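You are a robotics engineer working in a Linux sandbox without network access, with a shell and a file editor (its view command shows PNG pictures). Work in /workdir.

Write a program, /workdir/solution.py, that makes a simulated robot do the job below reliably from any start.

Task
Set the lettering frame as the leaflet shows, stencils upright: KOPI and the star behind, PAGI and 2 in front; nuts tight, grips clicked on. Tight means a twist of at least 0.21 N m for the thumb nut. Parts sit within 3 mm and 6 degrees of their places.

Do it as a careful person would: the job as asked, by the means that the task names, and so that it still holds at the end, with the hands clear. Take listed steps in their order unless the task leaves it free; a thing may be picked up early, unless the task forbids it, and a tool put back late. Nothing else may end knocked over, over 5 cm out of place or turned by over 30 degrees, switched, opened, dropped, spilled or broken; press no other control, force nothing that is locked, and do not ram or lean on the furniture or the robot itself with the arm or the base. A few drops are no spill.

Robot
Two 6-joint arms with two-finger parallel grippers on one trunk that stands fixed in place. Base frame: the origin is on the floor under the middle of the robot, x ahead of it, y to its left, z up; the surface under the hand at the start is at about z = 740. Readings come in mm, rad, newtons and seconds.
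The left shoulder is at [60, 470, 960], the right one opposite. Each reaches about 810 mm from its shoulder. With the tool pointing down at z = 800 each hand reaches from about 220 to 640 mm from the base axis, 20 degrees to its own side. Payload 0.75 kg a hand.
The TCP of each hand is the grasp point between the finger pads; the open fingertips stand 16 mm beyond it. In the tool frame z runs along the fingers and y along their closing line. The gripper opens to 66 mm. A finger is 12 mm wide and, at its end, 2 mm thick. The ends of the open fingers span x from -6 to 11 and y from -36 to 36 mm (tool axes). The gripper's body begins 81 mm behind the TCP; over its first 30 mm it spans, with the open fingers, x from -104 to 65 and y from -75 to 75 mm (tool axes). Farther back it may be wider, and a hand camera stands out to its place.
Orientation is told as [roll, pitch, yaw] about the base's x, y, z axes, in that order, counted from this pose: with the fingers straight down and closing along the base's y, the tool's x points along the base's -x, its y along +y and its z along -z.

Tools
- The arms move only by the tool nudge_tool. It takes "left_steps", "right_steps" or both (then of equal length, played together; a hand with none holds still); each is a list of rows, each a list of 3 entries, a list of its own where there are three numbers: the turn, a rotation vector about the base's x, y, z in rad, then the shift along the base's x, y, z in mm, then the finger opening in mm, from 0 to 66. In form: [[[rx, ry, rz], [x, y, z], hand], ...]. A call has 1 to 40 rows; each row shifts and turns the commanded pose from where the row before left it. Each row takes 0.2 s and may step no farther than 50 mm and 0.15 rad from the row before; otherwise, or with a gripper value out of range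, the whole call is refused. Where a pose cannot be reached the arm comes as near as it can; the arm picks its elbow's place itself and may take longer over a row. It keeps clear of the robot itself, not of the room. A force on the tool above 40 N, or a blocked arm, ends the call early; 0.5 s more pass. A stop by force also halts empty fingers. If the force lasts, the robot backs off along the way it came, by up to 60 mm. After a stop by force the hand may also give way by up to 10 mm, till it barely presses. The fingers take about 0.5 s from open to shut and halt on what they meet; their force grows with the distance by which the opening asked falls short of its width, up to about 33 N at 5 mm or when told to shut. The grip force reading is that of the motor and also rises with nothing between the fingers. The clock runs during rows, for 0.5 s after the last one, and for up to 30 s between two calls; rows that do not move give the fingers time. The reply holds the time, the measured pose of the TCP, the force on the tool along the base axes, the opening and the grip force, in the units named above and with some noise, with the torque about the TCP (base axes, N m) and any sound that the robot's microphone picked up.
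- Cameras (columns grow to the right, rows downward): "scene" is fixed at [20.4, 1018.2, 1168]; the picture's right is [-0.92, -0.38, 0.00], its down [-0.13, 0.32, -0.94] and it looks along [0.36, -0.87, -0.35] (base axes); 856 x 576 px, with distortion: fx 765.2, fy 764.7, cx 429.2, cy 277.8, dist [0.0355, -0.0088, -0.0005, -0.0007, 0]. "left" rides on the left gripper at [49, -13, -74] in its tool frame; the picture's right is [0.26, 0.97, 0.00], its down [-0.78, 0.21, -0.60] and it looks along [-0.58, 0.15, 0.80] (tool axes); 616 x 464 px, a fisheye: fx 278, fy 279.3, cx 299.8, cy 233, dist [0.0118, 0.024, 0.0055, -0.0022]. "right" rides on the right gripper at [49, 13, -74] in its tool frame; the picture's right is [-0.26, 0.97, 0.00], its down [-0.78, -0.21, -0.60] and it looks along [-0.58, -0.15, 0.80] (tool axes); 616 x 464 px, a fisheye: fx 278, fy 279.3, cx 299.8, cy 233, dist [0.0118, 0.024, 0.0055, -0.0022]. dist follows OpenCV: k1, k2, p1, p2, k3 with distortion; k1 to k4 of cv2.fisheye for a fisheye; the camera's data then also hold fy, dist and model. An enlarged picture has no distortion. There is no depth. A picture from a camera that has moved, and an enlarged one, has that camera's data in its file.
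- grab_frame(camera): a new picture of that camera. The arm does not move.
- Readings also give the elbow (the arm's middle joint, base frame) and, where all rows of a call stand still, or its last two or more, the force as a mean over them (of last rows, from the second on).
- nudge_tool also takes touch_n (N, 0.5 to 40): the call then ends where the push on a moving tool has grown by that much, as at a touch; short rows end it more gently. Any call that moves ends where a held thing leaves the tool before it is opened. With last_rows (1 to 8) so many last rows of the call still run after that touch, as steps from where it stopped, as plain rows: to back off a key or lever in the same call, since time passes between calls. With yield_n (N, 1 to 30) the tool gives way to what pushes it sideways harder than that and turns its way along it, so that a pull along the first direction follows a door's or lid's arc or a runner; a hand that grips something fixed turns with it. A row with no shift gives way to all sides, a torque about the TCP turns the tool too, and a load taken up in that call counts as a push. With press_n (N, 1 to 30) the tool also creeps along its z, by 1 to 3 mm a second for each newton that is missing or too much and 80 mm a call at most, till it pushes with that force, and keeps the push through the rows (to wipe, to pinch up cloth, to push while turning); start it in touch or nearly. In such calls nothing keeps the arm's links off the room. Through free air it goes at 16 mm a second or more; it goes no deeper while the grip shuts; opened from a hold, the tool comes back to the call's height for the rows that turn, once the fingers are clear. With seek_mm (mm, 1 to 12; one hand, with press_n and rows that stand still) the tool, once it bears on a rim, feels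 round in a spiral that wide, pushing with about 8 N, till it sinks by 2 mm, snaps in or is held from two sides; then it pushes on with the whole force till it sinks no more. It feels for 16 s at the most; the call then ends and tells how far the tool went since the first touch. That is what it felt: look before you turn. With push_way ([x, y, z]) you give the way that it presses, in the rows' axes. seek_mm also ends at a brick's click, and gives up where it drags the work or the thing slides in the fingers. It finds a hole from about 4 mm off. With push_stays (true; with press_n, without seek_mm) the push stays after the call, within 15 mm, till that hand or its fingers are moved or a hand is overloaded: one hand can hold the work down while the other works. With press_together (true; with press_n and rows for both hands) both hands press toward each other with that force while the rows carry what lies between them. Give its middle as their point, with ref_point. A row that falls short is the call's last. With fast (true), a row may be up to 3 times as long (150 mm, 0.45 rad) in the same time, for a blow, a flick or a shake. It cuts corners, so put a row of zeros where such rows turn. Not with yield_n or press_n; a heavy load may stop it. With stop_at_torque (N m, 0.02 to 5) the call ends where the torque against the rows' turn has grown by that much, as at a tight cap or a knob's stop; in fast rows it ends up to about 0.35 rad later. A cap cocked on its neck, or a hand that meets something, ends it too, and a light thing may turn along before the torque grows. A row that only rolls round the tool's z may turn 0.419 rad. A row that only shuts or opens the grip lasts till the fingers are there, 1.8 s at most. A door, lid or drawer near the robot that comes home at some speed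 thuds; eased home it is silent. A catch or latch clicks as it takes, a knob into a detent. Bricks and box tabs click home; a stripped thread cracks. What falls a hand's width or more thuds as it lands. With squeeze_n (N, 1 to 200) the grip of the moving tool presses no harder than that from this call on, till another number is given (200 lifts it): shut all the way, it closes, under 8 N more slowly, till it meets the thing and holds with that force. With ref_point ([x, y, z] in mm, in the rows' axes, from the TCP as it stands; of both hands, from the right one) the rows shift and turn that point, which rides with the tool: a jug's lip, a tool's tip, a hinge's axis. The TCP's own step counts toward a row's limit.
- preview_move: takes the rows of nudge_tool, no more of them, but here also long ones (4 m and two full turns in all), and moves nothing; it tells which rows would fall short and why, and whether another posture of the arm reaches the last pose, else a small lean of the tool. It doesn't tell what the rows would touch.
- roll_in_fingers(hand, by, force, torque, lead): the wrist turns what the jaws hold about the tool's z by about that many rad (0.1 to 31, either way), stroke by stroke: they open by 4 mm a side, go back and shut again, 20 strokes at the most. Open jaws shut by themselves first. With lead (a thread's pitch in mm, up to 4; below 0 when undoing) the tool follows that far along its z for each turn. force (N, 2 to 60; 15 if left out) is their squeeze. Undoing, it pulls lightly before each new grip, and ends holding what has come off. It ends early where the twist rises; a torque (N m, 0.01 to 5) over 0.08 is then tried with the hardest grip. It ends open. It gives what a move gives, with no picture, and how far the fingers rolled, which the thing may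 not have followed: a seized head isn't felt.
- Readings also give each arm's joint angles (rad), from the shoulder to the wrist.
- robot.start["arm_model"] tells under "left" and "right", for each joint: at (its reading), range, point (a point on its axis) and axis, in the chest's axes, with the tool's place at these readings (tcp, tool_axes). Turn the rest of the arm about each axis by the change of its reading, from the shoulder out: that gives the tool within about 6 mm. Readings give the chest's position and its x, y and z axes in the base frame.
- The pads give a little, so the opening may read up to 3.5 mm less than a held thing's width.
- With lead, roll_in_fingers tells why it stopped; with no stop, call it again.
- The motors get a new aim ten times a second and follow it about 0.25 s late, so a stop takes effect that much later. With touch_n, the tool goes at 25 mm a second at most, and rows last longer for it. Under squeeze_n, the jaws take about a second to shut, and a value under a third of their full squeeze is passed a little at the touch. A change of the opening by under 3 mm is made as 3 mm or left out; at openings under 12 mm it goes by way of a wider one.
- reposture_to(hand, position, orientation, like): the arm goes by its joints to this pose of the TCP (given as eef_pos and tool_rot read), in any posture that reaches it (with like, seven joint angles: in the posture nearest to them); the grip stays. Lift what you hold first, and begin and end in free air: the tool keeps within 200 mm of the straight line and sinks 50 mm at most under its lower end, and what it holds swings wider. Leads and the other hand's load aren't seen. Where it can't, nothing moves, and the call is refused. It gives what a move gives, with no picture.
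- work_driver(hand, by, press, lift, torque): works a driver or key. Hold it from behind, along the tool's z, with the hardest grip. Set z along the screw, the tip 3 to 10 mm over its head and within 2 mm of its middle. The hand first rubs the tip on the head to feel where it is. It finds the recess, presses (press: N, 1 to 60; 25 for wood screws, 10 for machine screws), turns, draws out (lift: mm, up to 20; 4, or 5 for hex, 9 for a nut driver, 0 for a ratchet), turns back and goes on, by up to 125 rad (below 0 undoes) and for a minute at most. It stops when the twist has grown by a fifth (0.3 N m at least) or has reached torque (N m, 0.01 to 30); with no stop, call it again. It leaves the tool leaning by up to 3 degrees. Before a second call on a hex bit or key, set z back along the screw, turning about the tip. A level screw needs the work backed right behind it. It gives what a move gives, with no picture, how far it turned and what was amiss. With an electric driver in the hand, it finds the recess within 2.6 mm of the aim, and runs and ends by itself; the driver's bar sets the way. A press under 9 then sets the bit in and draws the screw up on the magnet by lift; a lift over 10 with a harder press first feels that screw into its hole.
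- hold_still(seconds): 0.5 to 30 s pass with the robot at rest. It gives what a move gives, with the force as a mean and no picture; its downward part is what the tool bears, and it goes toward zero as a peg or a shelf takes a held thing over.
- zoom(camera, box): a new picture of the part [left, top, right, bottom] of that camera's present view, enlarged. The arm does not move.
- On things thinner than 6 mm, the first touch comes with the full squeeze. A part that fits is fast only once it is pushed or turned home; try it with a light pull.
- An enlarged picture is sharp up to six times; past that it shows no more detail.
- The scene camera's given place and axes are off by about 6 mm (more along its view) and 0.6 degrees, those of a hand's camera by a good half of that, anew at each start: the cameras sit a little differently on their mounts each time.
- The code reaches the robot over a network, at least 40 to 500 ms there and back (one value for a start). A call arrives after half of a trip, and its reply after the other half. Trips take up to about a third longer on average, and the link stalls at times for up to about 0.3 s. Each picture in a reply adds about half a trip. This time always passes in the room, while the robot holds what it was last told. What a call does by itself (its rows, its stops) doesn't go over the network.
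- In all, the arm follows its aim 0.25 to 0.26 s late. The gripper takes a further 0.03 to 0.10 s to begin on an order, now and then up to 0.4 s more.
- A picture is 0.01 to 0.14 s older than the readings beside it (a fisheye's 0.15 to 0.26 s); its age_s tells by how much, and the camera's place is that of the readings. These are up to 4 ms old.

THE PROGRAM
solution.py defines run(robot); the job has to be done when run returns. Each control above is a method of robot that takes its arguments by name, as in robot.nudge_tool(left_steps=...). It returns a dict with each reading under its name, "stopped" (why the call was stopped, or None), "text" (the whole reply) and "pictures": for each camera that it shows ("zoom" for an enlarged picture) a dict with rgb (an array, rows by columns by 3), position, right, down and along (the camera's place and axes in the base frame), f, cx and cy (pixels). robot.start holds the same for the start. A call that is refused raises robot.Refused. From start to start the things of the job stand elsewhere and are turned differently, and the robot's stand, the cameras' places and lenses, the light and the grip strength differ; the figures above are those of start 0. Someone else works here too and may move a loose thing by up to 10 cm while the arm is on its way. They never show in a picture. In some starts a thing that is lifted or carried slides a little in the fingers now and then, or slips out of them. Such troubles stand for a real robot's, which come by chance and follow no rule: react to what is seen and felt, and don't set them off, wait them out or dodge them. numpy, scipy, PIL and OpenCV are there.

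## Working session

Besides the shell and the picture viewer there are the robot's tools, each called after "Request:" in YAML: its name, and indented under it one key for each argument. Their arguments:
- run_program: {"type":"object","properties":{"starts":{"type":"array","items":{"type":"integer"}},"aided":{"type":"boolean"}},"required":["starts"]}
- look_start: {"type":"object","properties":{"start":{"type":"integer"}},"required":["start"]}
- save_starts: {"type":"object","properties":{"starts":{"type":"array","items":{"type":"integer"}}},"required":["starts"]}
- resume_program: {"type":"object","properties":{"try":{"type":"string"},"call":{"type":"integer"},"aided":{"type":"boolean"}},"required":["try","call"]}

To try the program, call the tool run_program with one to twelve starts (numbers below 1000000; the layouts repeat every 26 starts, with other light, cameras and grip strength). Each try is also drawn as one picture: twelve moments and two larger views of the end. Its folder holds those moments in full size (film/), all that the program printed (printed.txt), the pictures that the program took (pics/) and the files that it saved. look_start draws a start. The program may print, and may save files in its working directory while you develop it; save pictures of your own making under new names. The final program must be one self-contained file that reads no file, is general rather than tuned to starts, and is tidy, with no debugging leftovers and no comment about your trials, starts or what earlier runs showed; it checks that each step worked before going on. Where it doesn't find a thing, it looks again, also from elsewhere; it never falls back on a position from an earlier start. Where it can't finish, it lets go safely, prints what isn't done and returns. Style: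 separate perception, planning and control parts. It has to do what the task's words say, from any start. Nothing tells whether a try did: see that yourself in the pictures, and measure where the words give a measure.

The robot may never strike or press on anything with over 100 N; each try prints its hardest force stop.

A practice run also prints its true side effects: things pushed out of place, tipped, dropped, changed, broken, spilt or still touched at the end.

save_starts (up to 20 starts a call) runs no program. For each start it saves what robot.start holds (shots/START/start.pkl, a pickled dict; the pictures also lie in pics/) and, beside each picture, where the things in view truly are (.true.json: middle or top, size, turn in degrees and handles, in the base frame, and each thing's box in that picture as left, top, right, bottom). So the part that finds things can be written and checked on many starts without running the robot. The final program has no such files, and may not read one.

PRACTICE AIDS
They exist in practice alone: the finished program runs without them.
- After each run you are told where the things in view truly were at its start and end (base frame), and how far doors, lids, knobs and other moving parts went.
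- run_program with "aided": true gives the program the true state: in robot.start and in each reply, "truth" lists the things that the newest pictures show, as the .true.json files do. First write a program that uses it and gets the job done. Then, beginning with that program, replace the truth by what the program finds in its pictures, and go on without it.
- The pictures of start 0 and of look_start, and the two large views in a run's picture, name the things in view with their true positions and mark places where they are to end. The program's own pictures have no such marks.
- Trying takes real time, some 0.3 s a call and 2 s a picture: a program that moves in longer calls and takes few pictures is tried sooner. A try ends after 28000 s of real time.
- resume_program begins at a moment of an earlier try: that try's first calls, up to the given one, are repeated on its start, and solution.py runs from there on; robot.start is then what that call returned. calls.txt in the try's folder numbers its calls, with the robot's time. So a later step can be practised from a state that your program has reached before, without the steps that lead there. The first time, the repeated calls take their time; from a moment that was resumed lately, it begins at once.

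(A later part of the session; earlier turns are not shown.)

```bash
cd /workdir; grep -hE "place|seated" runs/031_start{28,35,36,51,39,46,33}/said.txt | grep -vE "grip|plate" | cut -c1-170 | awk 'NR<=110'
```

```text
  place [340. -19. 760.] [-90   0   0] hover miss [-0.3  0.8 -0.2] end miss [ 0.4  0.8 -0.1] [-1.  -1.5  4.8]
  place [487.   81.1 768. ] [-180  -13   -1] hover miss [-0.7 -0.1 -1. ] end miss [ 0.9 -1.8  3.6] [-9.9  8.   7.1]
  seated * 0.83 [-0.   0.2 -0.6] [-0.   0.3  0.5] slide [-0.2  0.8  0. ] view 19
  place [487.  126.3 771. ] [ 90 -36  -1] hover miss [ 0.2  0.2 -1.1] end miss [ 0.9 -0.3 -1.7] [-1.1  0.7  3.3]
  seated I 0.86 [ 0.2 -0.3 -1.1] [-0.5 -0.2  0.2] slide [ 0.2  1.2 -0.1] view 22
  place [487.2 170.8 768. ] [ 90 -16   0] hover miss [-0.3 -0.5 -1.1] end miss [-0.4  0.4 -1.4] [-1.6  1.5  4.7]
  seated P 0.85 [-0.  -0.2 -0.3] [-0.1  0.4  0.1] slide [-0.   0.7 -0. ] view 25
  place [340. -19. 760.] [90  1  0] hover miss [ 0.7 -0.9  0.2] end miss [ 0.8  0.6 -0.3] [-3.1 -6.4  4.6]
  place [487.  215.1 768. ] [89 -6  0] hover miss [ 1.  -0.5 -0.1] end miss [-0.4  0.1 -1.5] [ 1.8 -1.5  7.3]
  seated O 0.75 [-0.1  0.2  0.3] [-0.7  0.1 -0.2] slide [ 0.1  0.4 -0. ] view 31
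  place [340. -19. 760.] [-90  -1   0] hover miss [-0.2 -0.6 -1.2] end miss [-0.2 -0.7  0. ] [-4.3 -7.1  6.5]
  place [486.9 259.1 768. ] [90 -6  0] hover miss [ 0.8 -0.3  1. ] end miss [ 0.4  0.2 -1.5] [-0.1  0.6  5.5]
  seated K 0.79 [ 0.6  0.4 -0.2] [-0.6  0.8 -0.1] slide [ 0.   0.1 -0.1] view 37
  place [409.2  81.1 768. ] [ 90 -28   0] hover miss [-0.7  0.3  0.6] end miss [ 0.1 -0.2 -0.4] [-5.6  5.6  6.9]
  seated 2 0.85 [-0.3 -0.7 -1.4] [ 0.1  0.3 -0.1] slide [ 0.3  0.1 -0.1] view 40
  place [409.2 125.7 768. ] [90 31  0] hover miss [0.4 0.2 1.3] end miss [-0.4 -0.2  0.5] [-2.3 -4.4  7. ]
  seated I 0.72 [-0.2  0.3  0. ] [ 0.1 -0.6 -0.2] slide [-0.3 -0.6  0.1] view 43
  place [339. -20. 760.] [-180   -7    0] hover miss [-0.5  0.2 -0.3] end miss [-0.3  2.  -0.2] [-1.6 -1.9  6.4]
  place [408.9 170.  768. ] [90 -9  0] hover miss [-1.  -0.2 -0.4] end miss [-0.2  0.9 -0.9] [-1.5  2.4  7.9]
  seated G 0.83 [-0.9  0.6 -0.7] [0.8 0.4 0.2] slide [ 0.3  0.  -0. ] view 49
  place [340. -19. 760.] [-90   0   1] hover miss [-0.4  0.1  1.6] end miss [-0.4  0.1  0. ] [-0.3  0.6  5.7]
  place [409.1 214.5 768. ] [90 -6  0] hover miss [ 0.2  0.5 -0.7] end miss [-0.5  0.4 -0.2] [-0.3  0.5  8.2]
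  seated A 0.87 [-0.8  0.8 -1.1] [ 0.9  0.4 -0.1] slide [ 0.4 -0.2 -0.1] view 55
  place [340. -19. 760.] [180 -15   0] hover miss [ 0.2  0.1 -0.4] end miss [1.6 1.8 0. ] [-1.4 -2.3  4.3]
  place [409.4 259.2 768. ] [89 -6  0] hover miss [-0.1  1.  -0.4] end miss [ 0.  -0.4 -1.6] [-2.1  1.4  7.5]
  seated P 0.78 [-0.1  0.  -0.6] [ 0.7  0.3 -0.7] slide [ 0.3 -0.1 -0.2] view 61
  place [300.  31. 772.] [120  55   0] hover miss [-0.4 -1.1 -1.2] end miss [0.9 1.2 0.5] [-4.1 -4.8  4.9]
  place [381.  374.  765.1] [-120   -8    1] hover miss [0.4 0.8 1.3] end miss [ 2.5 -0.6  1.7] [-8.2  3.8 17.3]
  place [559.1   8.6 768. ] [ 1 39  0] hover miss [-0.1  0.7 -1.5] end miss [-0.8  1.6  2.7] [-6.4 -9.2  8. ]
  seated I 0.76 [-1.5 -0.2  0.3] [0.2 0.4 1.2] slide [ 1.3  0.8 -0.4] view 16
  place [559.8 -36.3 768. ] [90 26  0] hover miss [-0.3  0.4 -1.4] end miss [-1.1  1.1  2.4] [ 1.1 -1.3  6.4]
  seated * 0.7 [-0.9  2.   2.7] [ 7.   0.5 -0.4] slide [ 0.2 -1.6 -0. ] view 20
  seated * 0.76 [-1.1 -0.3 -0.6] [ 0.9 -1.  -0.3] slide [-0.3 -1.7  0.1] view 22
  place [378. -45. 760.] [90  0 -1] hover miss [ 1.1 -0.3  0.2] end miss [0.  0.2 0.7] [ 0.9 -1.   5.3]
  place [559.1  53.2 768. ] [-91  15   0] hover miss [ 0.   1.  -1.5] end miss [0.3 0.5 1.3] [-11.1   9.3   7.8]
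  seated P 0.71 [-0.4  0.8  0.4] [ 0.3 -0.4  0.6] slide [ 0.1  0.2 -0.1] view 32
  place [378. -47. 760.] [90 -7  0] hover miss [-0.1 -0.3  1. ] end miss [0.4 1.3 0.4] [-0.3 -0.7  3.9]
  place [559.5  97.1 768. ] [ 90 -15   0] hover miss [0.  0.3 0.1] end miss [ 1.7 -1.   2.6] [-0.9  1.3  5.1]
  seated O 0.86 [ 0.2  0.8 -0.8] [ 0.4 -0.4  0.1] slide [1.3 0.2 0.6] view 38
  place [378. -47. 760.] [-68  -2   1] hover miss [-0.3  0.2 -0.3] end miss [-0.3 -0.   0.6] [-1.2 -2.2  6.7]
  place [559.4 141.2 768. ] [-91   7   0] hover miss [0.5 0.6 0. ] end miss [ 0.6 -0.2  1.3] [-4.8  3.2  5.5]
  seated K 0.69 [ 0.2 -0.4 -0.6] [-1.6  0.   0.5] slide [ 0.1 -0.7 -0.1] view 48
  place [481.8   8.1 768. ] [-90 -24   0] hover miss [-0.3 -0.1 -1.9] end miss [-0.1 -0.2  1.4] [-12.4 -14.4   8.4]
  seated I 0.82 [-0.1 -0.7 -1.4] [ 1.5 -0.4 -0.2] slide [ 0.4 -1.3  0. ] view 51
  place [481.5 -37.1 768. ] [-90  -7   0] hover miss [0.7 1.  0.7] end miss [0.2 1.3 0.5] [2.  1.7 5.2]
  seated 2 0.78 [-0.9 -0.4 -1.4] [-0.9 -1.4  0.2] slide [ 0.5 -0.9  0.1] view 54
  place [378. -47. 760.] [0 0 0] hover miss [-0.6  0.9  0.6] end miss [-0.1  1.2  0.5] [-2.4 -4.   5.3]
  place [481.4  52.5 768. ] [90 -7 -1] hover miss [ 0.7 -0.   0.1] end miss [ 2.9 -1.4  3.2] [1.8 0.1 8.3]
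  seated G 0.83 [2.4 0.6 1.3] [ 1.3 -5.2 -0.8] slide [0.6 0.1 0.1] view 60
  seated G 0.8 [1.5 0.6 1.3] [ 1.9 -5.6 -0.6] slide [0.6 0.2 0. ] view 62
  seated G 0.78 [0.6 0.8 1.1] [ 1.7 -4.5  0.4] slide [0.7 0.1 0. ] view 64
  place [481.4  53.  768. ] [90 -5 -1] hover miss [ 0.3 -0.  -0.1] end miss [ 1.1 -0.8  2. ] [ 0.9  0.  10.2]
  seated G 0.73 [-0.1  0.5 -1. ] [ 1.5 -0.5 -0. ] slide [ 0.6  0.1 -0. ] view 68
  place [378. -47. 760.] [-90  -2   0] hover miss [-0.2  0.3  0.1] end miss [-1.3 -0.8  0.2] [-3.5 -3.7  6.5]
  place [481.6  97.5 768. ] [89 -7 -1] hover miss [-0.7 -0.3 -1.8] end miss [ 2.4 -2.3  3.2] [-0.7 -0.1 10.6]
  seated A 0.86 [1.9 0.8 1.2] [ 1.  -5.1 -0.8] slide [ 0.5  0.2 -0.1] view 74
  seated A 0.82 [-0.2  0.8 -0.5] [-0.2 -0.8 -0.3] slide [ 0.3 -0.   0. ] view 76
  place [378. -47. 760.] [  0 -16   0] hover miss [0.3 0.2 0.7] end miss [1.2 1.1 0.8] [-4.  -4.6  5.6]
  place [481.3 141.8 768. ] [-90  -9   1] hover miss [ 0.2  0.2 -0.6] end miss [ 0.5 -0.7 -0.8] [-0.3 -0.7  3.1]
  seated P 0.88 [ 0.6  0.1 -0.8] [-0.6 -0.6  0.2] slide [-0.1 -0.1  0. ] view 82
  place [369.  -54.  765.7] [-30  -3   1] hover miss [ 1.  -0.3  0.2] end miss [1.8 0.7 0.8] [-0.9 -2.3  4.9]
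  place [372. -53. 772.] [ 75 -38   0] hover miss [-0.6 -0.2 -0.3] end miss [ 0.8 -1.5  2.7] [-4.9  6.9  6.4]
  place [354. 136. 760.] [67 22 -1] hover miss [0.8 0.2 0.3] end miss [ 1.4  1.4 -0.4] [1.  2.5 2.8]
  place [535.1 135.1 768. ] [-180  -16    0] hover miss [ 0.7  0.1 -0.7] end miss [-1.4  0.5 -1.6] [-1.1 -0.5  2. ]
  seated * 0.85 [-1.   0.  -1.2] [ 0.3  0.3 -0.1] slide [-0.4 -0.5  0.1] view 19
  place [534.8 179.4 768. ] [ 90 -36   0] hover miss [-0.7  0.2 -0.8] end miss [ 1.3 -0.2  1.9] [-6.7  4.4  7. ]
  seated I 0.81 [-0.1 -0.4 -1.5] [ 0.1 -0.4  0.5] slide [ 0.3  0.2 -0.1] view 22
  place [535.3 224.  768. ] [90 -9  1] hover miss [ 0.   0.9 -0.8] end miss [0.6 0.4 1.5] [-6.9  3.5  6.5]
  seated P 0.84 [-0.4  1.  -1.6] [ 0.3 -0.2  0.2] slide [-0.   0.  -0.1] view 25
  place [535.2 268.7 771. ] [ 90 -47  -1] hover miss [ 0.5 -0.4 -0.4] end miss [ 0.5  0.4 -1.9] [-2.9  0.8  3.1]
  seated O 0.77 [-0.4 -0.9 -1.6] [-0.8 -1.1  0.1] slide [-0.   0.7 -0. ] view 28
  place [351.   2. 760.] [-90  -8   0] hover miss [-0.4 -0.7  0.3] end miss [1.  1.4 0.1] [ 0.1 -0.2  3.3]
  place [535.2 313.3 768. ] [89 -6  0] hover miss [ 0.1 -0.6 -0.2] end miss [ 1.1 -0.7  2. ] [-0.1  1.5 13.1]
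  seated K 0.76 [ 0.4 -0.2 -0.8] [-0.1  0.3 -0. ] slide [ 0.2  0.2 -0. ] view 34
  place [457.4 135.4 768. ] [ 90 -29   0] hover miss [ 0.8  0.3 -0.6] end miss [ 0.1 -0.7  0.9] [-6.1  5.3  7.8]
  seated 2 0.79 [-0.3 -0.4 -1.7] [-0.2 -0.8  0.1] slide [ 0.5  0.3 -0.1] view 37
  place [351.   2. 760.] [158 -20   0] hover miss [ 0.5  0.5 -0.5] end miss [ 0.   1.3 -0.6] [1.2 2.4 4.7]
  place [457.4 179.7 768. ] [89 -6  0] hover miss [-0.3 -0.7 -1.1] end miss [ 0.3 -1.1  2.1] [-3.9  4.  13.2]
  seated I 0.76 [-0.9  0.6 -1.4] [ 1.6 -0.8  0.6] slide [ 0.6  0.1 -0.1] view 43
  place [351.   2. 760.] [158 -25   0] hover miss [0.2 0.2 0.3] end miss [ 0.7  1.8 -0.3] [-2.  -4.6  3.1]
  place [457.5 224.2 768. ] [90 -6  0] hover miss [-0.6  0.8 -1.5] end miss [-0.2  0.2 -0.7] [-5.9  3.   4.9]
  seated G 0.69 [-0.3  0.7 -1.2] [ 1.7 -0.7 -0. ] slide [ 0.3 -0.1 -0.1] view 49
  place [351.   2. 760.] [-90  -1   0] hover miss [-0.3  1.3  0.6] end miss [-0.6 -2.  -0.4] [-1.7 -2.2  5.9]
  place [457.3 268.4 768. ] [90 -5  1] hover miss [-0.7  0.2 -1. ] end miss [-1.1  0.6 -1. ] [-5.4  2.7  4.1]
  seated A 0.74 [-0.9  0.5 -0.5] [0.9 0.2 0.2] slide [ 1.7 -0.2 -0.5] view 55
  place [354. 136. 760.] [-89 -33   0] hover miss [-0.3 -0.1  0.5] end miss [-0.7  1.3 -0.7] [-3.5 -3.7  2.2]
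  place [459.3 313.1 768. ] [90  1  0] hover miss [ 0.2 -0.  -0.4] end miss [-0.2  0.2 -0.7] [-0.8  1.2  5.8]
  seated P 0.7 [-0.4  1.  -1.6] [ 1.8 -0.4 -0.3] slide [ 1.5 -0.7 -0.6] view 61
  place [373.  173.  762.5] [-150  -50    0] hover miss [ 0.3 -0.2 -0.4] end miss [ 0.3 -0.1 -0.1] [-5.2  8.3  7.5]
  place [373.  176.  762.5] [-150  -48    0] hover miss [-0.  -0.7 -0.9] end miss [-0.7 -0.2 -0.7] [-3.   5.1  4.8]
  place [345.  226.  765.7] [60 -8  0] hover miss [ 0.3 -0.4 -0.4] end miss [-0.6  0.8 -0.2] [-0.8  1.2 12.4]
  place [348. 395. 772.] [-135  -54   -1] hover miss [0.6 0.6 0.3] end miss [-0.1 -0.7  1.2] [-5.5  2.4 14.6]
  place [415.  25. 760.] [23 22  0] hover miss [-0.3  0.8 -0.8] end miss [0.  2.1 1.2] [-4.9 -6.8  5. ]
  place [577.9 123.5 768. ] [178 -21   0] hover miss [-0.1  0.4 -2.8] end miss [0.4 0.2 1.4] [-4.5  1.6  4.6]
  seated * 0.85 [ 0.6 -0.2 -1.5] [ 0.2 -0.4 -0.4] slide [-0.7  3.3  0.3] view 51
  place [576.9 168.1 774. ] [179 -36   0] hover miss [-0.4  0.8 -0.6] end miss [ 1.2 -1.1  0.3] [-2.1  2.1  3. ]
  seated I 0.86 [ 0.9 -1.  -1.5] [ 0.7 -0.6 -0.1] slide [-0.1  3.8  0.3] view 54
  place [577.1 209.3 768. ] [-90  13   0] hover miss [-0.9  0.7 -1.5] end miss [0.9 0.1 2.9] [-13.4   6.3   7.2]
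  seated P 0.71 [-0.2 -0.3 -0.5] [-0.8 -0.1  0.2] slide [-0.3  1.5 -0.2] view 78
  place [577. 255. 768.] [-90  46   0] hover miss [ 0.4 -0.5  0.8] end miss [-0.   1.3 -1. ] [-10.5   2.6   5.9]
  seated O 0.7 [-0.9  1.1  1.1] [ 1.3 -0.1  0.5] slide [-0.3  1.8 -0.4] view 81
  place [397.   9. 760.] [180 -23   0] hover miss [-0.8  0.5  0.5] end miss [0.8 2.  0.9] [-2.6 -4.1  2.8]
  place [577.7 299.4 768. ] [89 -6  0] hover miss [-0.8 -0.7 -1.2] end miss [-0.7 -0.4 -0.8] [-8.   1.8  4. ]
  seated K 0.85 [-0.9  1.2 -1. ] [ 1.1 -0.5  0. ] slide [-0.1  1.2 -0.4] view 87
  place [397.   9. 760.] [-90 -15   0] hover miss [0.9 0.2 0.1] end miss [ 0.1 -0.  -0. ] [-4.2 -4.2  4.4]
  place [499.  121.1 768. ] [90 -6 -1] hover miss [ 0.7  0.5 -0.1] end miss [-0.6  1.   2.6] [-2.4  2.7  6.8]
  seated 2 0.83 [-1.1  1.  -0.5] [ 1.  -0.5 -0.1] slide [ 0.3  0.1 -0.3] view 93
  place [397.   9. 760.] [-89 -15   1] hover miss [-1.1 -0.3 -0.9] end miss [-0.3  0.8 -0.4] [-4.7 -6.5  3.7]
  place [499.2 164.9 768. ] [89 -5  1] hover miss [ 0.2  0.4 -0.9] end miss [-0.3 -0.1 -0.6] [-2.5  0.8  5.7]
  seated I 0.79 [-0.8  0.1 -0.3] [ 0.6  0.2 -0.1] slide [ 1.7  0.8 -0.2] view 99
```

```bash
cd /workdir; tail -62 runs/031_start46/said.txt | cut -c1-190 | grep -v "^    \|File"; cat dev/lib.py | head -70
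```

```text
  sign P [  4.6 142.4] P [ 4.6 61.6 77.2]
  miss [0.2 0.8 0. ] opening 51.0 grip force 29.8
  grip 0.61 [-0.2  0.2  0.7] [-0.2  1.9  0.2] view 44 True 0.96 158 [ 0.2  0.1 -0.1]
  place [552.8 217.1 768. ] [95 -5  0] hover miss [-0.8  0.5 -0.5] end miss [0.3 0.4 2.5] [-10.8   5.4   8.9]
  seated P 0.68 [ 0.1 -0.1 -0.3] [ 0.9 -0.3  0.5] slide [-0.2  0.8 -0.3] view 45
pick O [ 394.3 -196.1  756.8] left 52 [ 96 -38   0] skew 0 cost 6.1 last True t 277.0
  seen 0.36 [0. 0. 0.] view 46
TROUBLE set_stencil the part is not where it was t 284.4
  found [('O', [395, -194, 760], 1)] of ['O']
pick O [ 395.1 -194.3  759.8] left 52 [-85  43   0] skew 0 cost 6.8 last True t 302.9
  seen 0.66 [-0.2  2.6 -2. ] view 50
  sign O [2.7 2.7] O [2.7 2.7 4.7]
  miss [-0.1 -0.3  1.5] opening 50.7 grip force 30.3
  grip 0.68 [-0.6 -0.1  1. ] [-0.1  0.1  0.3] view 51 True 0.74 85 [-0.3 -0.3  0.1]
  place [548.5 260.6 768. ] [-85  45   0] hover miss [-0.5 -0.4 -0.9] end miss [0.3 0.2 0.3] [-9.4  3.   7.8]
  seated O 0.72 [ 0.6 -2.2 -0.3] [ 0.9 -0.5  0.3] slide [-0.9  1.2 -0.1] view 52
pick K [ 553.4 -108.5  759.4] right 52 [-85  -7   0] skew 0 cost 7.1 last False t 334.4
  [53] right NOT PLACED 1.0 26 1 [-0.1 -0.1 -0. ] [-0.   0.1 -0. ]
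  seen 0.85 [1.1 1.6 0.3] view 53
  sign K [ 5.6 91.8] K [ 5.6 57.1 58.6]
  miss [ 0.   0.3 -0.3] opening 51.0 grip force 29.8
  grip 0.66 [ 0.2 -0.  -0.6] [0.1 0.2 0.1] view 54 True 1.0 36 [-0.3  0.1  0.1]
  place [390.  -0. 760.] [-89  -9   1] hover miss [0.4 2.5 5.7] end miss [ 2.5  5.  13.3] [-4.9 -7.4 22.2]
TROUBLE set_stencil the part did not stay where it was put t 371.0
  found [('K', [392, -7, 760], 0)] of ['K']
pick K [391.6  -7.3 759.7] left 52 [-73   0  -1] skew 0 cost 3.3 last True t 393.1
  seen 0.75 [-0.1  0.7 -0.4] view 59
  sign K [ 7.8 72. ] K [ 7.8 47.4 49.8]
  miss [0.1 0.4 0.7] opening 51.0 grip force 30.2
  grip 0.5 [-0.9  0.2  0.5] [-0.8 -1.1 -0.1] view 60 True 1.0 113 [0.3 0.1 0.1]
  place [544.7 304.5 768. ] [-85  -1   0] hover miss [-0.4  0.2 -0.4] end miss [ 3.8 -0.7  2.8] [-2.   0.4  5.3]
TROUBLE set_stencil the part is not where it was put t 418.2
  found [('K', [549, 304, 765], 12)] of ['K']
  seated K 0.51 [ 0.4  0.2 -0.1] [-0.3 -0.5 -3.7] slide [-0.3  0.  -0. ] view 66
  nudged [-1. -0. -0.] 15.2 [1.1 0.4 1.5] [ 9.  -3.  -2.6]
TROUBLE set_stencil the part is not where it was put t 458.9
  found [('K', [549, 304, 766], 14)] of ['K']
TROUBLE set_stencil the part is not where it was put t 521.4
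  found [('K', [549, 304, 765], 12)] of ['K']
TROUBLE set_stencil the part is not where it was put t 535.4
  found [('K', [549, 304, 765], 12)] of ['K']
TROUBLE set_stencil the part is not where it was put t 548.3
  found [('K', [549, 304, 765], 10)] of ['K']
TROUBLE set_stencil the part is not where it was put t 562.0
Traceback (most recent call last):
<run_path>.Trouble: the part is not where it was put

import sys,glob,json,pickle,time
from PIL import Image
for f in sorted(glob.glob('/workdir/src/*.py')):
    exec(compile(open(f).read(),f,'exec'))
np.set_printoptions(precision=2,suppress=True,linewidth=170)
def load(path):
    d=json.load(open(path.replace('.png','.json')))
    d['rgb']=np.array(Image.open(path).convert('RGB'))
    return d
def save(im,f='/workdir/dev/a.png'): Image.fromarray(im).save(f)
def hcat(L):
    h=max(a.shape[0] for a in L);return np.hstack([np.pad(a,((0,h-a.shape[0]),(0,0),(0,0))) for a in L])
def vcat(L):
    w=max(a.shape[1] for a in L);return np.vstack([np.pad(a,((0,0),(0,w-a.shape[1]),(0,0))) for a in L])
def tile(L,n): return vcat([hcat(L[i:i+n]) for i in range(0,len(L),n)])
def draw(view,outlines,k=2,crop=None,text=None,gam=1):
    im=cv2.resize(view.rgb,None,fx=k,fy=k,interpolation=cv2.INTER_CUBIC)
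    if gam!=1: im=(255*(im/255.)**gam).astype(np.uint8)
    for o in outlines:
        if o.view is not view or not len(o): continue
        for p,f,m in zip(o.pixels(),o.found,o.misses()):
            q=(p+.5)*k-.5
            cv2.circle(im,(int(q[0]*16),int(q[1]*16)),16,(0,255,0) if f and abs(m)<1.3 else (255,0,255) if f else (255,255,0),-1,cv2.LINE_AA,4)
    if crop: im=np.ascontiguousarray(im[int(max(0,crop[1])*k):int(crop[3]*k),int(max(0,crop[0])*k):int(crop[2]*k)])
    if text: cv2.putText(im,text,(3,14),0,.5,(255,255,0))
    return im
def mount(h):
    s=1 if h=='right' else -1
    R=np.array([[-.26*s,.97,0],[-.78,-.21*s,-.6],[-.58,-.15*s,.8]]).T
    u,_,v=np.linalg.svd(R);return pose((49,13*s,-74),u@v)
DOWN0=np.diag([-1.,1,-1])
def toolpose(r,h): return pose(r[h+'_eef_pos'],Rotation.from_euler('xyz',r[h+'_tool_rot']).as_matrix()@DOWN0)
OFF={0:(0,0),1:(0,0),2:(-50,0),3:(0,50),4:(100,-100),5:(100,-50),6:(0,0),7:(50,-50),8:(0,-50),9:(0,-100),10:(0,50),11:(0,-100),12:(50,-50),13:(50,50),14:(50,-50),15:(0,0),16:(0,50),17:(0,-100),18:(0,0),19:(0,-100),20:(0,50),21:(0,0),22:(0,0),23:(0,0),24:(50,-50),25:(50,50)}
def truth0(s):
    T={}
    for c in ['scene','left','right']:
        for t in json.load(open(f'/workdir/shots/{s%26}/pics/000_{c}.true.json'))['things']:
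            T[(t['name'],tuple(t['centre']))]=t
    return list(T.values())
def scene0(s,F=(501,160)):
    ox,oy=OFF[s%26]
    T=flat_pose(F[0]+ox,F[1]+oy,752)
    B=[Body(FRAME,T,'frame'),Body(BENCH,T.copy(),'bench'),Body(PLATE,flat_pose(471+ox,485+oy,765,np.pi/2),'plate')]
    B+=[Body(STENCIL,flat_pose(*t['centre'],np.radians(t['yaw']+90)),t['name']) for t in truth0(s) if 'stencil' in t['name']]
    return B
def rig0(st):
    ch={h:Kinematics(st['arm_model'][h],np.array(st['chest position'])) for h in HANDS}
    M={h:inverse(toolpose(st,h))@View(st['pictures'][h]).told for h in HANDS}
    cal=Calibration(ch,M);sc=Scene();return cal,sc,Sight(cal,sc)
def replay(run):
    L=pickle.load(open(f'runs/{run}/log.pkl','rb'));st=L[0]['start'];cal,sc,si=rig0(st)
    v=si.view(st['pictures']['left'],'left',66);si.fit_mount(v);assert si.find_frame(v)
    si.fit_mount(si.view(st['pictures']['right'],'right',66));V=[]
    for e in L[1:]:
        if 'pic' not in e: continue
        v=si.view(e['pic'],e['h'],e['opening']);si.fit_mount(v);ok=si.find_frame(v) if e['first'] else si.localise(v)
        v.ok=ok;v.rel=inverse(sc.frame.T)@v.T;V.append(v)
    for v in V: si.localise(v,learn=False)
    return cal,sc,si,V
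import glob as _g
R9=sorted(p.split('/')[-1] for p in _g.glob('/workdir/runs/009_*'))
def fullscene(run):
    cal,sc,si,V=replay(run)
    for n,T in pickle.load(open(f'dev/parts_{run}.pkl','rb')): sc.parts.append(Body({'stencil':STENCIL,'nut':NUT,'grip':KNOB}[n],T,n))
    return cal,sc,si,V
def angs(T): return (tool_angles(T)/DEG).round().astype(int)
def shape_of(n): return {'nut':NUT,'grip':KNOB,'plate':PLATE}.get(n,STENCIL)
def runviews(run):
    run=sorted(_g.glob(f'/workdir/runs/{run}*'))[-1];L=pickle.load(open(run+'/log.pkl','rb'))
    P=[p for p in sorted(_g.glob(run+'/pics/*.png'),key=lambda p:int(p.split('/')[-1].split('_')[0])) if not p.split('/')[-1].startswith('000') and 'zoom' not in p]
```

```bash
cd /workdir; grep -n -B6 -A3 "view 32\b" runs/031_start46/said.txt | cut -c1-170 | tail -8; grep -n -B5 BLOCKED runs/031_start*/said.txt | cut -c1-190; cat dev/show.py; sed -n 70,120p dev/lib.py
```

```text
19-  seen 0.78 [ 2.1  1.4 -1.4] view 31
20-  sign * [ 5.5 72.4] * [ 5.5 72.4 96.8]
21-  miss [ 0.4 -0.7 -0.9] opening 51.0 grip force 29.7
22-  [32] right NOT PLACED 0.64 27 4 [-0.4 -0.   0.3] [-0.   0.2 -0. ]
23:  grip 0.77 [-0.9  0.   0.3] [ 0.1 -0.9  0.5] view 32 False 0.64 27 [-0.4 -0.   0.3]
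24-  place [387.  34. 760.] [-90 -26   1] hover miss [0.9 2.3 5.4] end miss [ 1.1  7.4 11. ] [-0.1  0.  16.2]
25-  SURPRISE [-0.  -1.9  0.5 -3.   0.9  0.8]
26-TROUBLE set_stencil the part did not stay where it was put t 203.6
runs/031_start35/said.txt-276-  stroke  -1  16 w26.6 h40.20 miss [-0.4  0.7 -1.4] felt [-0.1 -0.9] F [-0.9 -2.6  4.7] Mz -0.02 t 1631.8
runs/031_start35/said.txt-277-  nut seen [85.5 49.1 85.2 45.3 22.6 17.8] [-0.7 -0.1  0.9  0.1 -0.7  0.1] view 109 slide [-8.3 -6.6  4.1]
runs/031_start35/said.txt-278-DONE the nuts
runs/031_start35/said.txt-279-CHECKPOINT s6 t 1681.1
runs/031_start35/said.txt-280-swing right 30 90
runs/031_start35/said.txt:281:  BLOCKED [ 5.8  0.7 12.3  1.2 -0.9 -1.1]
runs/031_start35/said.txt-282-TROUBLE tighten the hand was stopped t 1748.9
runs/031_start35/said.txt-283-swing right 30 90
runs/031_start35/said.txt:284:  BLOCKED [ 4.8  1.1 12.4  0.9 -0.8 -0.9]
--
runs/031_start46/said.txt-11-pick * [ 653.5 -165.8  760.3] right 52 [178 -15   0] skew 0 cost 7.7 last False t 114.8
runs/031_start46/said.txt-12-  seen 0.83 [2.8 2.4 0.4] view 28
runs/031_start46/said.txt-13-  sign * [ 5.6 72.8] * [ 5.6 72.8 97. ]
runs/031_start46/said.txt-14-  miss [-0.8 -0.8  0.2] opening 51.0 grip force 29.9
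runs/031_start46/said.txt-15-  grip 0.79 [-0.6 -0.1 -0. ] [ 0.  -1.1 -0.1] view 29 True 0.82 42 [-0.1 -0.4  0.1]
runs/031_start46/said.txt:16:  BLOCKED [ 0.8  4.2  5.8  1.2 -0.1 -0.5]
exec(open('/workdir/dev/lib.py').read())
import argparse
p=argparse.ArgumentParser();p.add_argument('run');p.add_argument('idx',type=int,nargs='+');p.add_argument('-k',type=float,default=1);p.add_argument('-n',type=int,default=3);p.add_argument('-f',default='dev/a.png');p.add_argument('-r',action='store_true');p.add_argument('-c',type=int,nargs=4)
a=p.parse_args();show(a.run,a.idx,a.k,a.n,a.f,not a.r,a.c)
    P=[p for p in sorted(_g.glob(run+'/pics/*.png'),key=lambda p:int(p.split('/')[-1].split('_')[0])) if not p.split('/')[-1].startswith('000') and 'zoom' not in p]
    return L,P
def getview(L,P,i):
    d=L['V'][i];v=View(load(P[i]));v.T=d['T'];v.d=d;v.side=d['side']
    sh=[b.shape for b in hand_bodies(np.eye(4),0)]+([shape_of(d['load'])] if d['load'] else [])
    v.carried=[Body(s,T) for s,T in zip(sh,d['carried'])] if 'carried' in d else hand_bodies(inverse(mount(d['side'])),d['opening'])
    sc=Scene();sc.put_frame(d['frame'] if d.get('frame') is not None else flat_pose(501,160,752));sc.parts=[Body(shape_of(n),T,n) for n,T in d['parts']]
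    if d.get('bench') is not None: sc.bench.T=d['bench']
    return v,sc
def show(run,idx,k=1,n=3,f='dev/a.png',over=True,crop=None):
    L,P=runviews(run);ims=[]
    for i in idx:
        v,sc=getview(L,P,i);O=[Outline(v,b,sc.bodies) for b in sc.bodies] if over else []
        if v.d['load'] and over:
            h=v.hand[-1];v.carried=v.carried[:-1];O.append(Outline(v,h,sc.bodies,behind=METAL))
        for o in O: o.search(3)
        ims.append(draw(v,O,k,crop,f"{i%len(L['V'])} {v.side} t={v.d['t']:.0f} {v.d['placed']} {v.d['share']:.2f} {v.d['count']}",.8))
    save(tile(ims,n),f)
exec(open('/workdir/dev/tail.py').read().split('def dump')[0])
class FakeRobot:
    def __init__(s,st): s.start=st
def offline(path,s=0): return restore(FakeRobot(pickle.load(open(f'/workdir/shots/{s}/start.pkl','rb'))),path)
```

```bash
cd /workdir; python3 dev/show.py 031_start46 54 55 32 33 2>&1 | tail -3
```

```text
(no output)
```

View /workdir/dev/a.png

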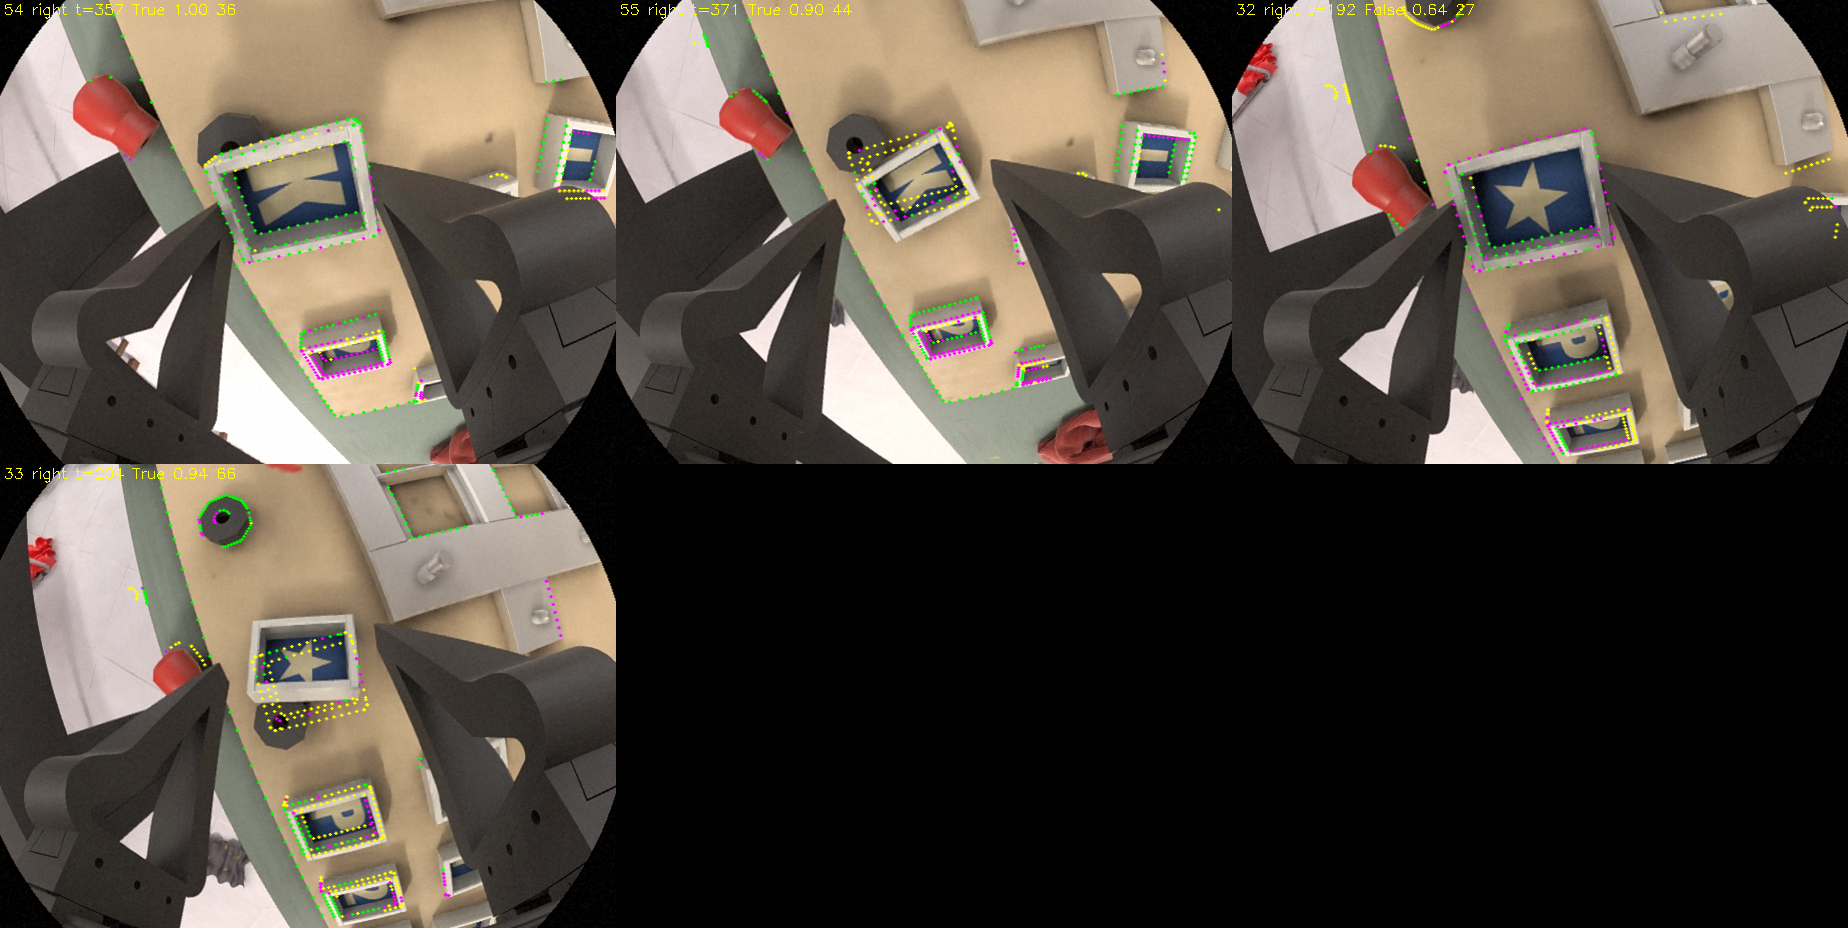

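```bash
cd /workdir; sed -n 1,30p runs/031_start46/said.txt | cut -c1-420; sed -n 278,292p runs/031_start35/said.txt | cut -c1-200
```

```text
  found [('I', [470, -114, 762], 1), ('I', [542, -19, 759], 0), ('P', [382, -53, 759], 1), ('*', [654, -165, 761], 0), ('K', [553, -107, 761], 0)] of ['K', 'O', 'P', 'I', '*', 'P', 'A', 'G', 'I', '2', 'R', '7']
  found [('plate', [456, 534, 764], 0)] of ['plate']
  found [('grip', [290, 385, 758], 109), ('grip', [315, 54, 755], 79)] of ['grip', 'grip']
  found [('nut', [365, 137, 760], 1), ('nut', [295, 304, 754], 89), ('nut', [305, 250, 753], 47), ('nut', [277, 122, 753], 84)] of ['nut', 'nut', 'nut', 'nut']
  found [('7', [560, -180, 760], 0), ('2', [387, -124, 756], 0), ('G', [638, -100, 757], 1), ('A', [463, -198, 758], 0), ('O', [394, -196, 757], 0), ('P', [649, -23, 759], 1), ('R', [465, -45, 760], 0)] of ['O', 'P', 'A', 'G', '2', 'R', '7']
DONE finding the frame and the parts
CHECKPOINT s1 t 114.8
shortfall -9.073205046454746
DONE bringing the frame within reach
CHECKPOINT s2 t 114.8
pick * [ 653.5 -165.8  760.3] right 52 [178 -15   0] skew 0 cost 7.7 last False t 114.8
  seen 0.83 [2.8 2.4 0.4] view 28
  sign * [ 5.6 72.8] * [ 5.6 72.8 97. ]
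  miss [-0.8 -0.8  0.2] opening 51.0 grip force 29.9
  grip 0.79 [-0.6 -0.1 -0. ] [ 0.  -1.1 -0.1] view 29 True 0.82 42 [-0.1 -0.4  0.1]
  BLOCKED [ 0.8  4.2  5.8  1.2 -0.1 -0.5]
TROUBLE set_stencil the hand was stopped t 150.1
pick * [ 655.3 -163.2  762.9] right 52 [178 -22  -1] skew 0 cost 7.7 last False t 170.8
  seen 0.78 [ 2.1  1.4 -1.4] view 31
  sign * [ 5.5 72.4] * [ 5.5 72.4 96.8]
  miss [ 0.4 -0.7 -0.9] opening 51.0 grip force 29.7
  [32] right NOT PLACED 0.64 27 4 [-0.4 -0.   0.3] [-0.   0.2 -0. ]
  grip 0.77 [-0.9  0.   0.3] [ 0.1 -0.9  0.5] view 32 False 0.64 27 [-0.4 -0.   0.3]
  place [387.  34. 760.] [-90 -26   1] hover miss [0.9 2.3 5.4] end miss [ 1.1  7.4 11. ] [-0.1  0.  16.2]
  SURPRISE [-0.  -1.9  0.5 -3.   0.9  0.8]
TROUBLE set_stencil the part did not stay where it was put t 203.6
  found [('*', [387, 46, 769], 27)] of ['*']
pick * [387.2  46.3 768.6] left 52 [ 78 -35   0] skew 0 cost 4.5 last True t 218.3
  seen 0.7 [ 0.3  0.9 -0.3] view 37
  sign * [ 4.5 69.2] * [ 4.5 69.2 97.2]
DONE the nuts
CHECKPOINT s6 t 1681.1
swing right 30 90
  BLOCKED [ 5.8  0.7 12.3  1.2 -0.9 -1.1]
TROUBLE tighten the hand was stopped t 1748.9
swing right 30 90
  BLOCKED [ 4.8  1.1 12.4  0.9 -0.8 -0.9]
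TROUBLE tighten the hand was stopped t 1819.5
swing right 30 90
    12 h40.19 tw -0.05 w27.1 [ 0.5  0.3 -0.1] 
    26 h40.14 tw -0.03 w26.9 [ 1.6 -0.1  0.1] 
    40 h40.09 tw -0.04 w26.9 [ 2.4 -0.8 -0.1] 
    54 h40.04 tw 0.01 w26.9 [ 3.2 -1.5 -0.4] 
    68 h39.99 tw 0.03 w26.9 [ 3.6 -2.5 -0.5] 
    82 h39.94 tw 0.06 w26.9 [ 3.8 -3.7 -0.6] 
```

```bash
cd /workdir; ls runs/031_start46 shots | head -70 | tr '\n' ' '; echo; ls runs/031_start46/pics | head -8; ls runs | tr '\n' ' '; cat src/d_calibration.py
```

```text
runs/031_start46: calls.txt film film.png log.pkl pics printed.txt s1.ckpt s2.ckpt said.txt solution.py  shots: 0 1 10 11 12 13 14 15 16 17 18 19 2 20 21 22 23 24 25 3 4 5 6 7 8 9 
000_left.json
000_left.png
000_right.json
000_right.png
000_scene.json
000_scene.png
004_left.json
004_left.png
003_start0 004_start0 006_start1 007_start26 007_start4 007_start7 008_start0 008_start7 009_start28 009_start30 009_start36 009_start39 009_start45 009_start46 009_start47 009_start50 010_start0 010_start10 011_start0 011_start10 011_start13 011_start2 011_start7 011_start9 012_start1 013_start1 014_start2 015_start2 016_start2 017_start2 018_start2 019_start2 020_start2 021_start2 022_start2 023_start2 024_start2 025_start2 026_start2 027_start2 028_start2 029_start2 030_start28 030_start31 030_start33 030_start51 031_start28 031_start31 031_start33 031_start35 031_start36 031_start39 031_start46 031_start51 

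# =====================================================================================
# Perception: where the hands truly are
# =====================================================================================

HANDS = ("left", "right")
ARM_SPREAD = np.repeat([2 * DEG, 2 * DEG, 0.7 * DEG, 0.7 * DEG, 6, 0.3 * DEG, 5, 0.6 * DEG], 3)
STANCE, SLIDE, STATES = slice(48, 51), slice(51, 54), 54
VIEW_NOISE = np.linalg.inv(spread(0.3, 0.1 * DEG))
FRAME_NOISE = np.linalg.inv(spread(0.03, 0.01 * DEG))


def carried_over(lever):
    """Turns a step of one point of a rigid body into the step of the point at this lever."""
    return np.block([[np.eye(3), -np.cross(np.eye(3), lever)], [np.zeros((3, 3)), np.eye(3)]])


def both(rotation):
    """A rotation that acts on a step's shift and on its turn."""
    return np.kron(np.eye(2), rotation)


class Calibration:
    """Estimates the errors in the motors' readings from what the cameras see.

    The bench stays where it was first seen. Each arm has joint offsets (6), joint sag (6), a step of
    its foot (6) and a step of its camera on the mount (6). Then come the robot's stance against the
    bench and the frame's slide on the board (x, y and yaw each).
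    """

    def __init__(self, chains, mounts):
        self.chains, self.told_mounts, self.bench = chains, mounts, np.eye(4)
        self.slots = {hand: slice(24 * i, 24 * i + 24) for i, hand in enumerate(HANDS)}
        self.state = np.zeros(STATES)
        self.covariance = np.diag(np.r_[ARM_SPREAD, ARM_SPREAD, 40, 40, 10 * DEG, 0.1, 0.1, 0.03 * DEG] ** 2)
        self.prior, self.sightings = (self.state, self.covariance), []

    def level_step(self, slot):
        x, y, yaw = self.state[slot]
        return moved(swung(np.eye(4), self.bench[:3, 3], Z * yaw), (x, y, 0))

    @property
    def stance(self):
        return self.level_step(STANCE)

    @property
    def frame(self):
        return self.level_step(SLIDE) @ self.bench

    def foot(self, hand):
        x = self.state[self.slots[hand]]
        return self.stance @ moved(swung(np.eye(4), self.chains[hand].shoulder, x[15:18]), x[12:15])

    def mount(self, hand):
        return moved(self.told_mounts[hand], self.state[self.slots[hand]][18:])

    def joint_errors(self, hand, jacobian):
        x = self.state[self.slots[hand]]
        return x[:6] - x[6:12] * jacobian[2] / 500

    def tool(self, hand, reading):
        """The true pose of a tool whose pose reads like this."""
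        chain = self.chains[hand]
        q = chain.solve(reading)
        nominal, jacobian = chain.forward(q)
        return self.foot(hand) @ chain.forward(q + self.joint_errors(hand, jacobian))[0] @ inverse(nominal) @ reading

    def reading(self, hand, tool):
        """How the pose reads when the tool truly is here."""
        to_arm = inverse(self.foot(hand))
        reading = to_arm @ tool
        for _ in range(3):
            reading = moved(reading, gap(to_arm @ tool, to_arm @ self.tool(hand, reading)))
        return reading

    def expect_view(self, hand, reading):
        """The poses of a camera and of the frame, how they move with the state, and their noise."""
        chain, tool = self.chains[hand], self.tool(hand, reading)
        camera = tool @ self.mount(hand)
        q, foot, stance = chain.solve(reading), self.foot(hand), self.stance
        jacobian = chain.forward(q)[1]
        joints = (carried_over(camera[:3, 3] - tool[:3, 3]) @ both(foot[:3, :3])
                  @ chain.forward(q + self.joint_errors(hand, jacobian))[1])
        slopes = np.zeros((12, STATES))
        slopes[:6, self.slots[hand]] = np.c_[
            joints, -joints * jacobian[2] / 500,
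            carried_over(camera[:3, 3] - apply(foot, chain.shoulder)) @ both(stance[:3, :3]), both(tool[:3, :3])]
        slopes[:6, STANCE] = carried_over(camera[:3, 3] - apply(stance, self.bench[:3, 3]))[:, [0, 1, 5]]
        slopes[6:, SLIDE] = np.eye(6)[:, [0, 1, 5]]
        return [camera, self.frame], slopes, block_diag(VIEW_NOISE, FRAME_NOISE)

    def expect_mount(self, hand):
        """The same for a camera's pose on its hand."""
        return [self.mount(hand)], np.eye(STATES)[self.slots[hand]][18:], VIEW_NOISE

    def doubt(self, slopes, noise):
        return slopes @ self.covariance @ slopes.T + noise

    def learn(self, expect, poses, information, remaining):
        """Takes in the poses that a picture gave, fitted with this information and left with this covariance."""
        expected, _, noise = expect()
        firmness = np.linalg.inv(remaining) - information
        pull = information @ np.concatenate([gap(a, b) for a, b in zip(poses, expected)])
        softening = np.linalg.inv(np.eye(len(pull)) + firmness @ noise)
        self.sightings.append((expect, poses, softening @ firmness, softening @ pull))
        for _ in range(2):
            H = np.linalg.inv(self.prior[1])
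            g = H @ (self.prior[0] - self.state)
            for expect, poses, firmness, pull in self.sightings:
                expected, slopes, _ = expect()
                H += slopes.T @ firmness @ slopes
                g += slopes.T @ (pull + firmness @ np.concatenate([gap(a, b) for a, b in zip(poses, expected)]))
            self.covariance = np.linalg.inv(H)
            self.state = self.state + self.covariance @ g

    def put_frame(self, T, shift, angle):
        """The frame has been slid to about this pose, and may have taken the board along a little."""
        self.state, self.covariance = self.state.copy(), self.covariance.copy()
        self.covariance[STANCE, STANCE] += np.diag([2, 2, 0.3 * DEG]) ** 2
        self.state[SLIDE] = *(T - self.bench)[:2, 3], wrap(yaw_of(T) - yaw_of(self.bench))
        self.loosen_frame(shift, angle)

    def loosen_frame(self, shift=1.5, angle=0.4 * DEG):
        """The frame was touched and may have slid by about this much."""
        self.covariance = (self.covariance + self.covariance.T) / 2
        self.covariance[SLIDE, SLIDE] += np.diag([shift, shift, angle]) ** 2
        self.prior, self.sightings = (self.state, self.covariance), []
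```

Request:
save_starts:
  starts: [28,30,31,33,35,36,39,45,46,47,50,51,26]

```text
shots/28: start.pkl, pics/000_scene.true.json, pics/000_right.true.json, pics/000_left.true.json
shots/30: start.pkl, pics/000_scene.true.json, pics/000_right.true.json, pics/000_left.true.json
shots/31: start.pkl, pics/000_scene.true.json, pics/000_right.true.json, pics/000_left.true.json
shots/33: start.pkl, pics/000_scene.true.json, pics/000_right.true.json, pics/000_left.true.json
shots/35: start.pkl, pics/000_scene.true.json, pics/000_right.true.json, pics/000_left.true.json
shots/36: start.pkl, pics/000_scene.true.json, pics/000_right.true.json, pics/000_left.true.json
shots/39: start.pkl, pics/000_scene.true.json, pics/000_right.true.json, pics/000_left.true.json
shots/45: start.pkl, pics/000_scene.true.json, pics/000_right.true.json, pics/000_left.true.json
shots/46: start.pkl, pics/000_scene.true.json, pics/000_right.true.json, pics/000_left.true.json
shots/47: start.pkl, pics/000_scene.true.json, pics/000_right.true.json, pics/000_left.true.json
shots/50: start.pkl, pics/000_scene.true.json, pics/000_right.true.json, pics/000_left.true.json
shots/51: start.pkl, pics/000_scene.true.json, pics/000_right.true.json, pics/000_left.true.json
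shots/26: start.pkl, pics/000_scene.true.json, pics/000_right.true.json, pics/000_left.true.json
```

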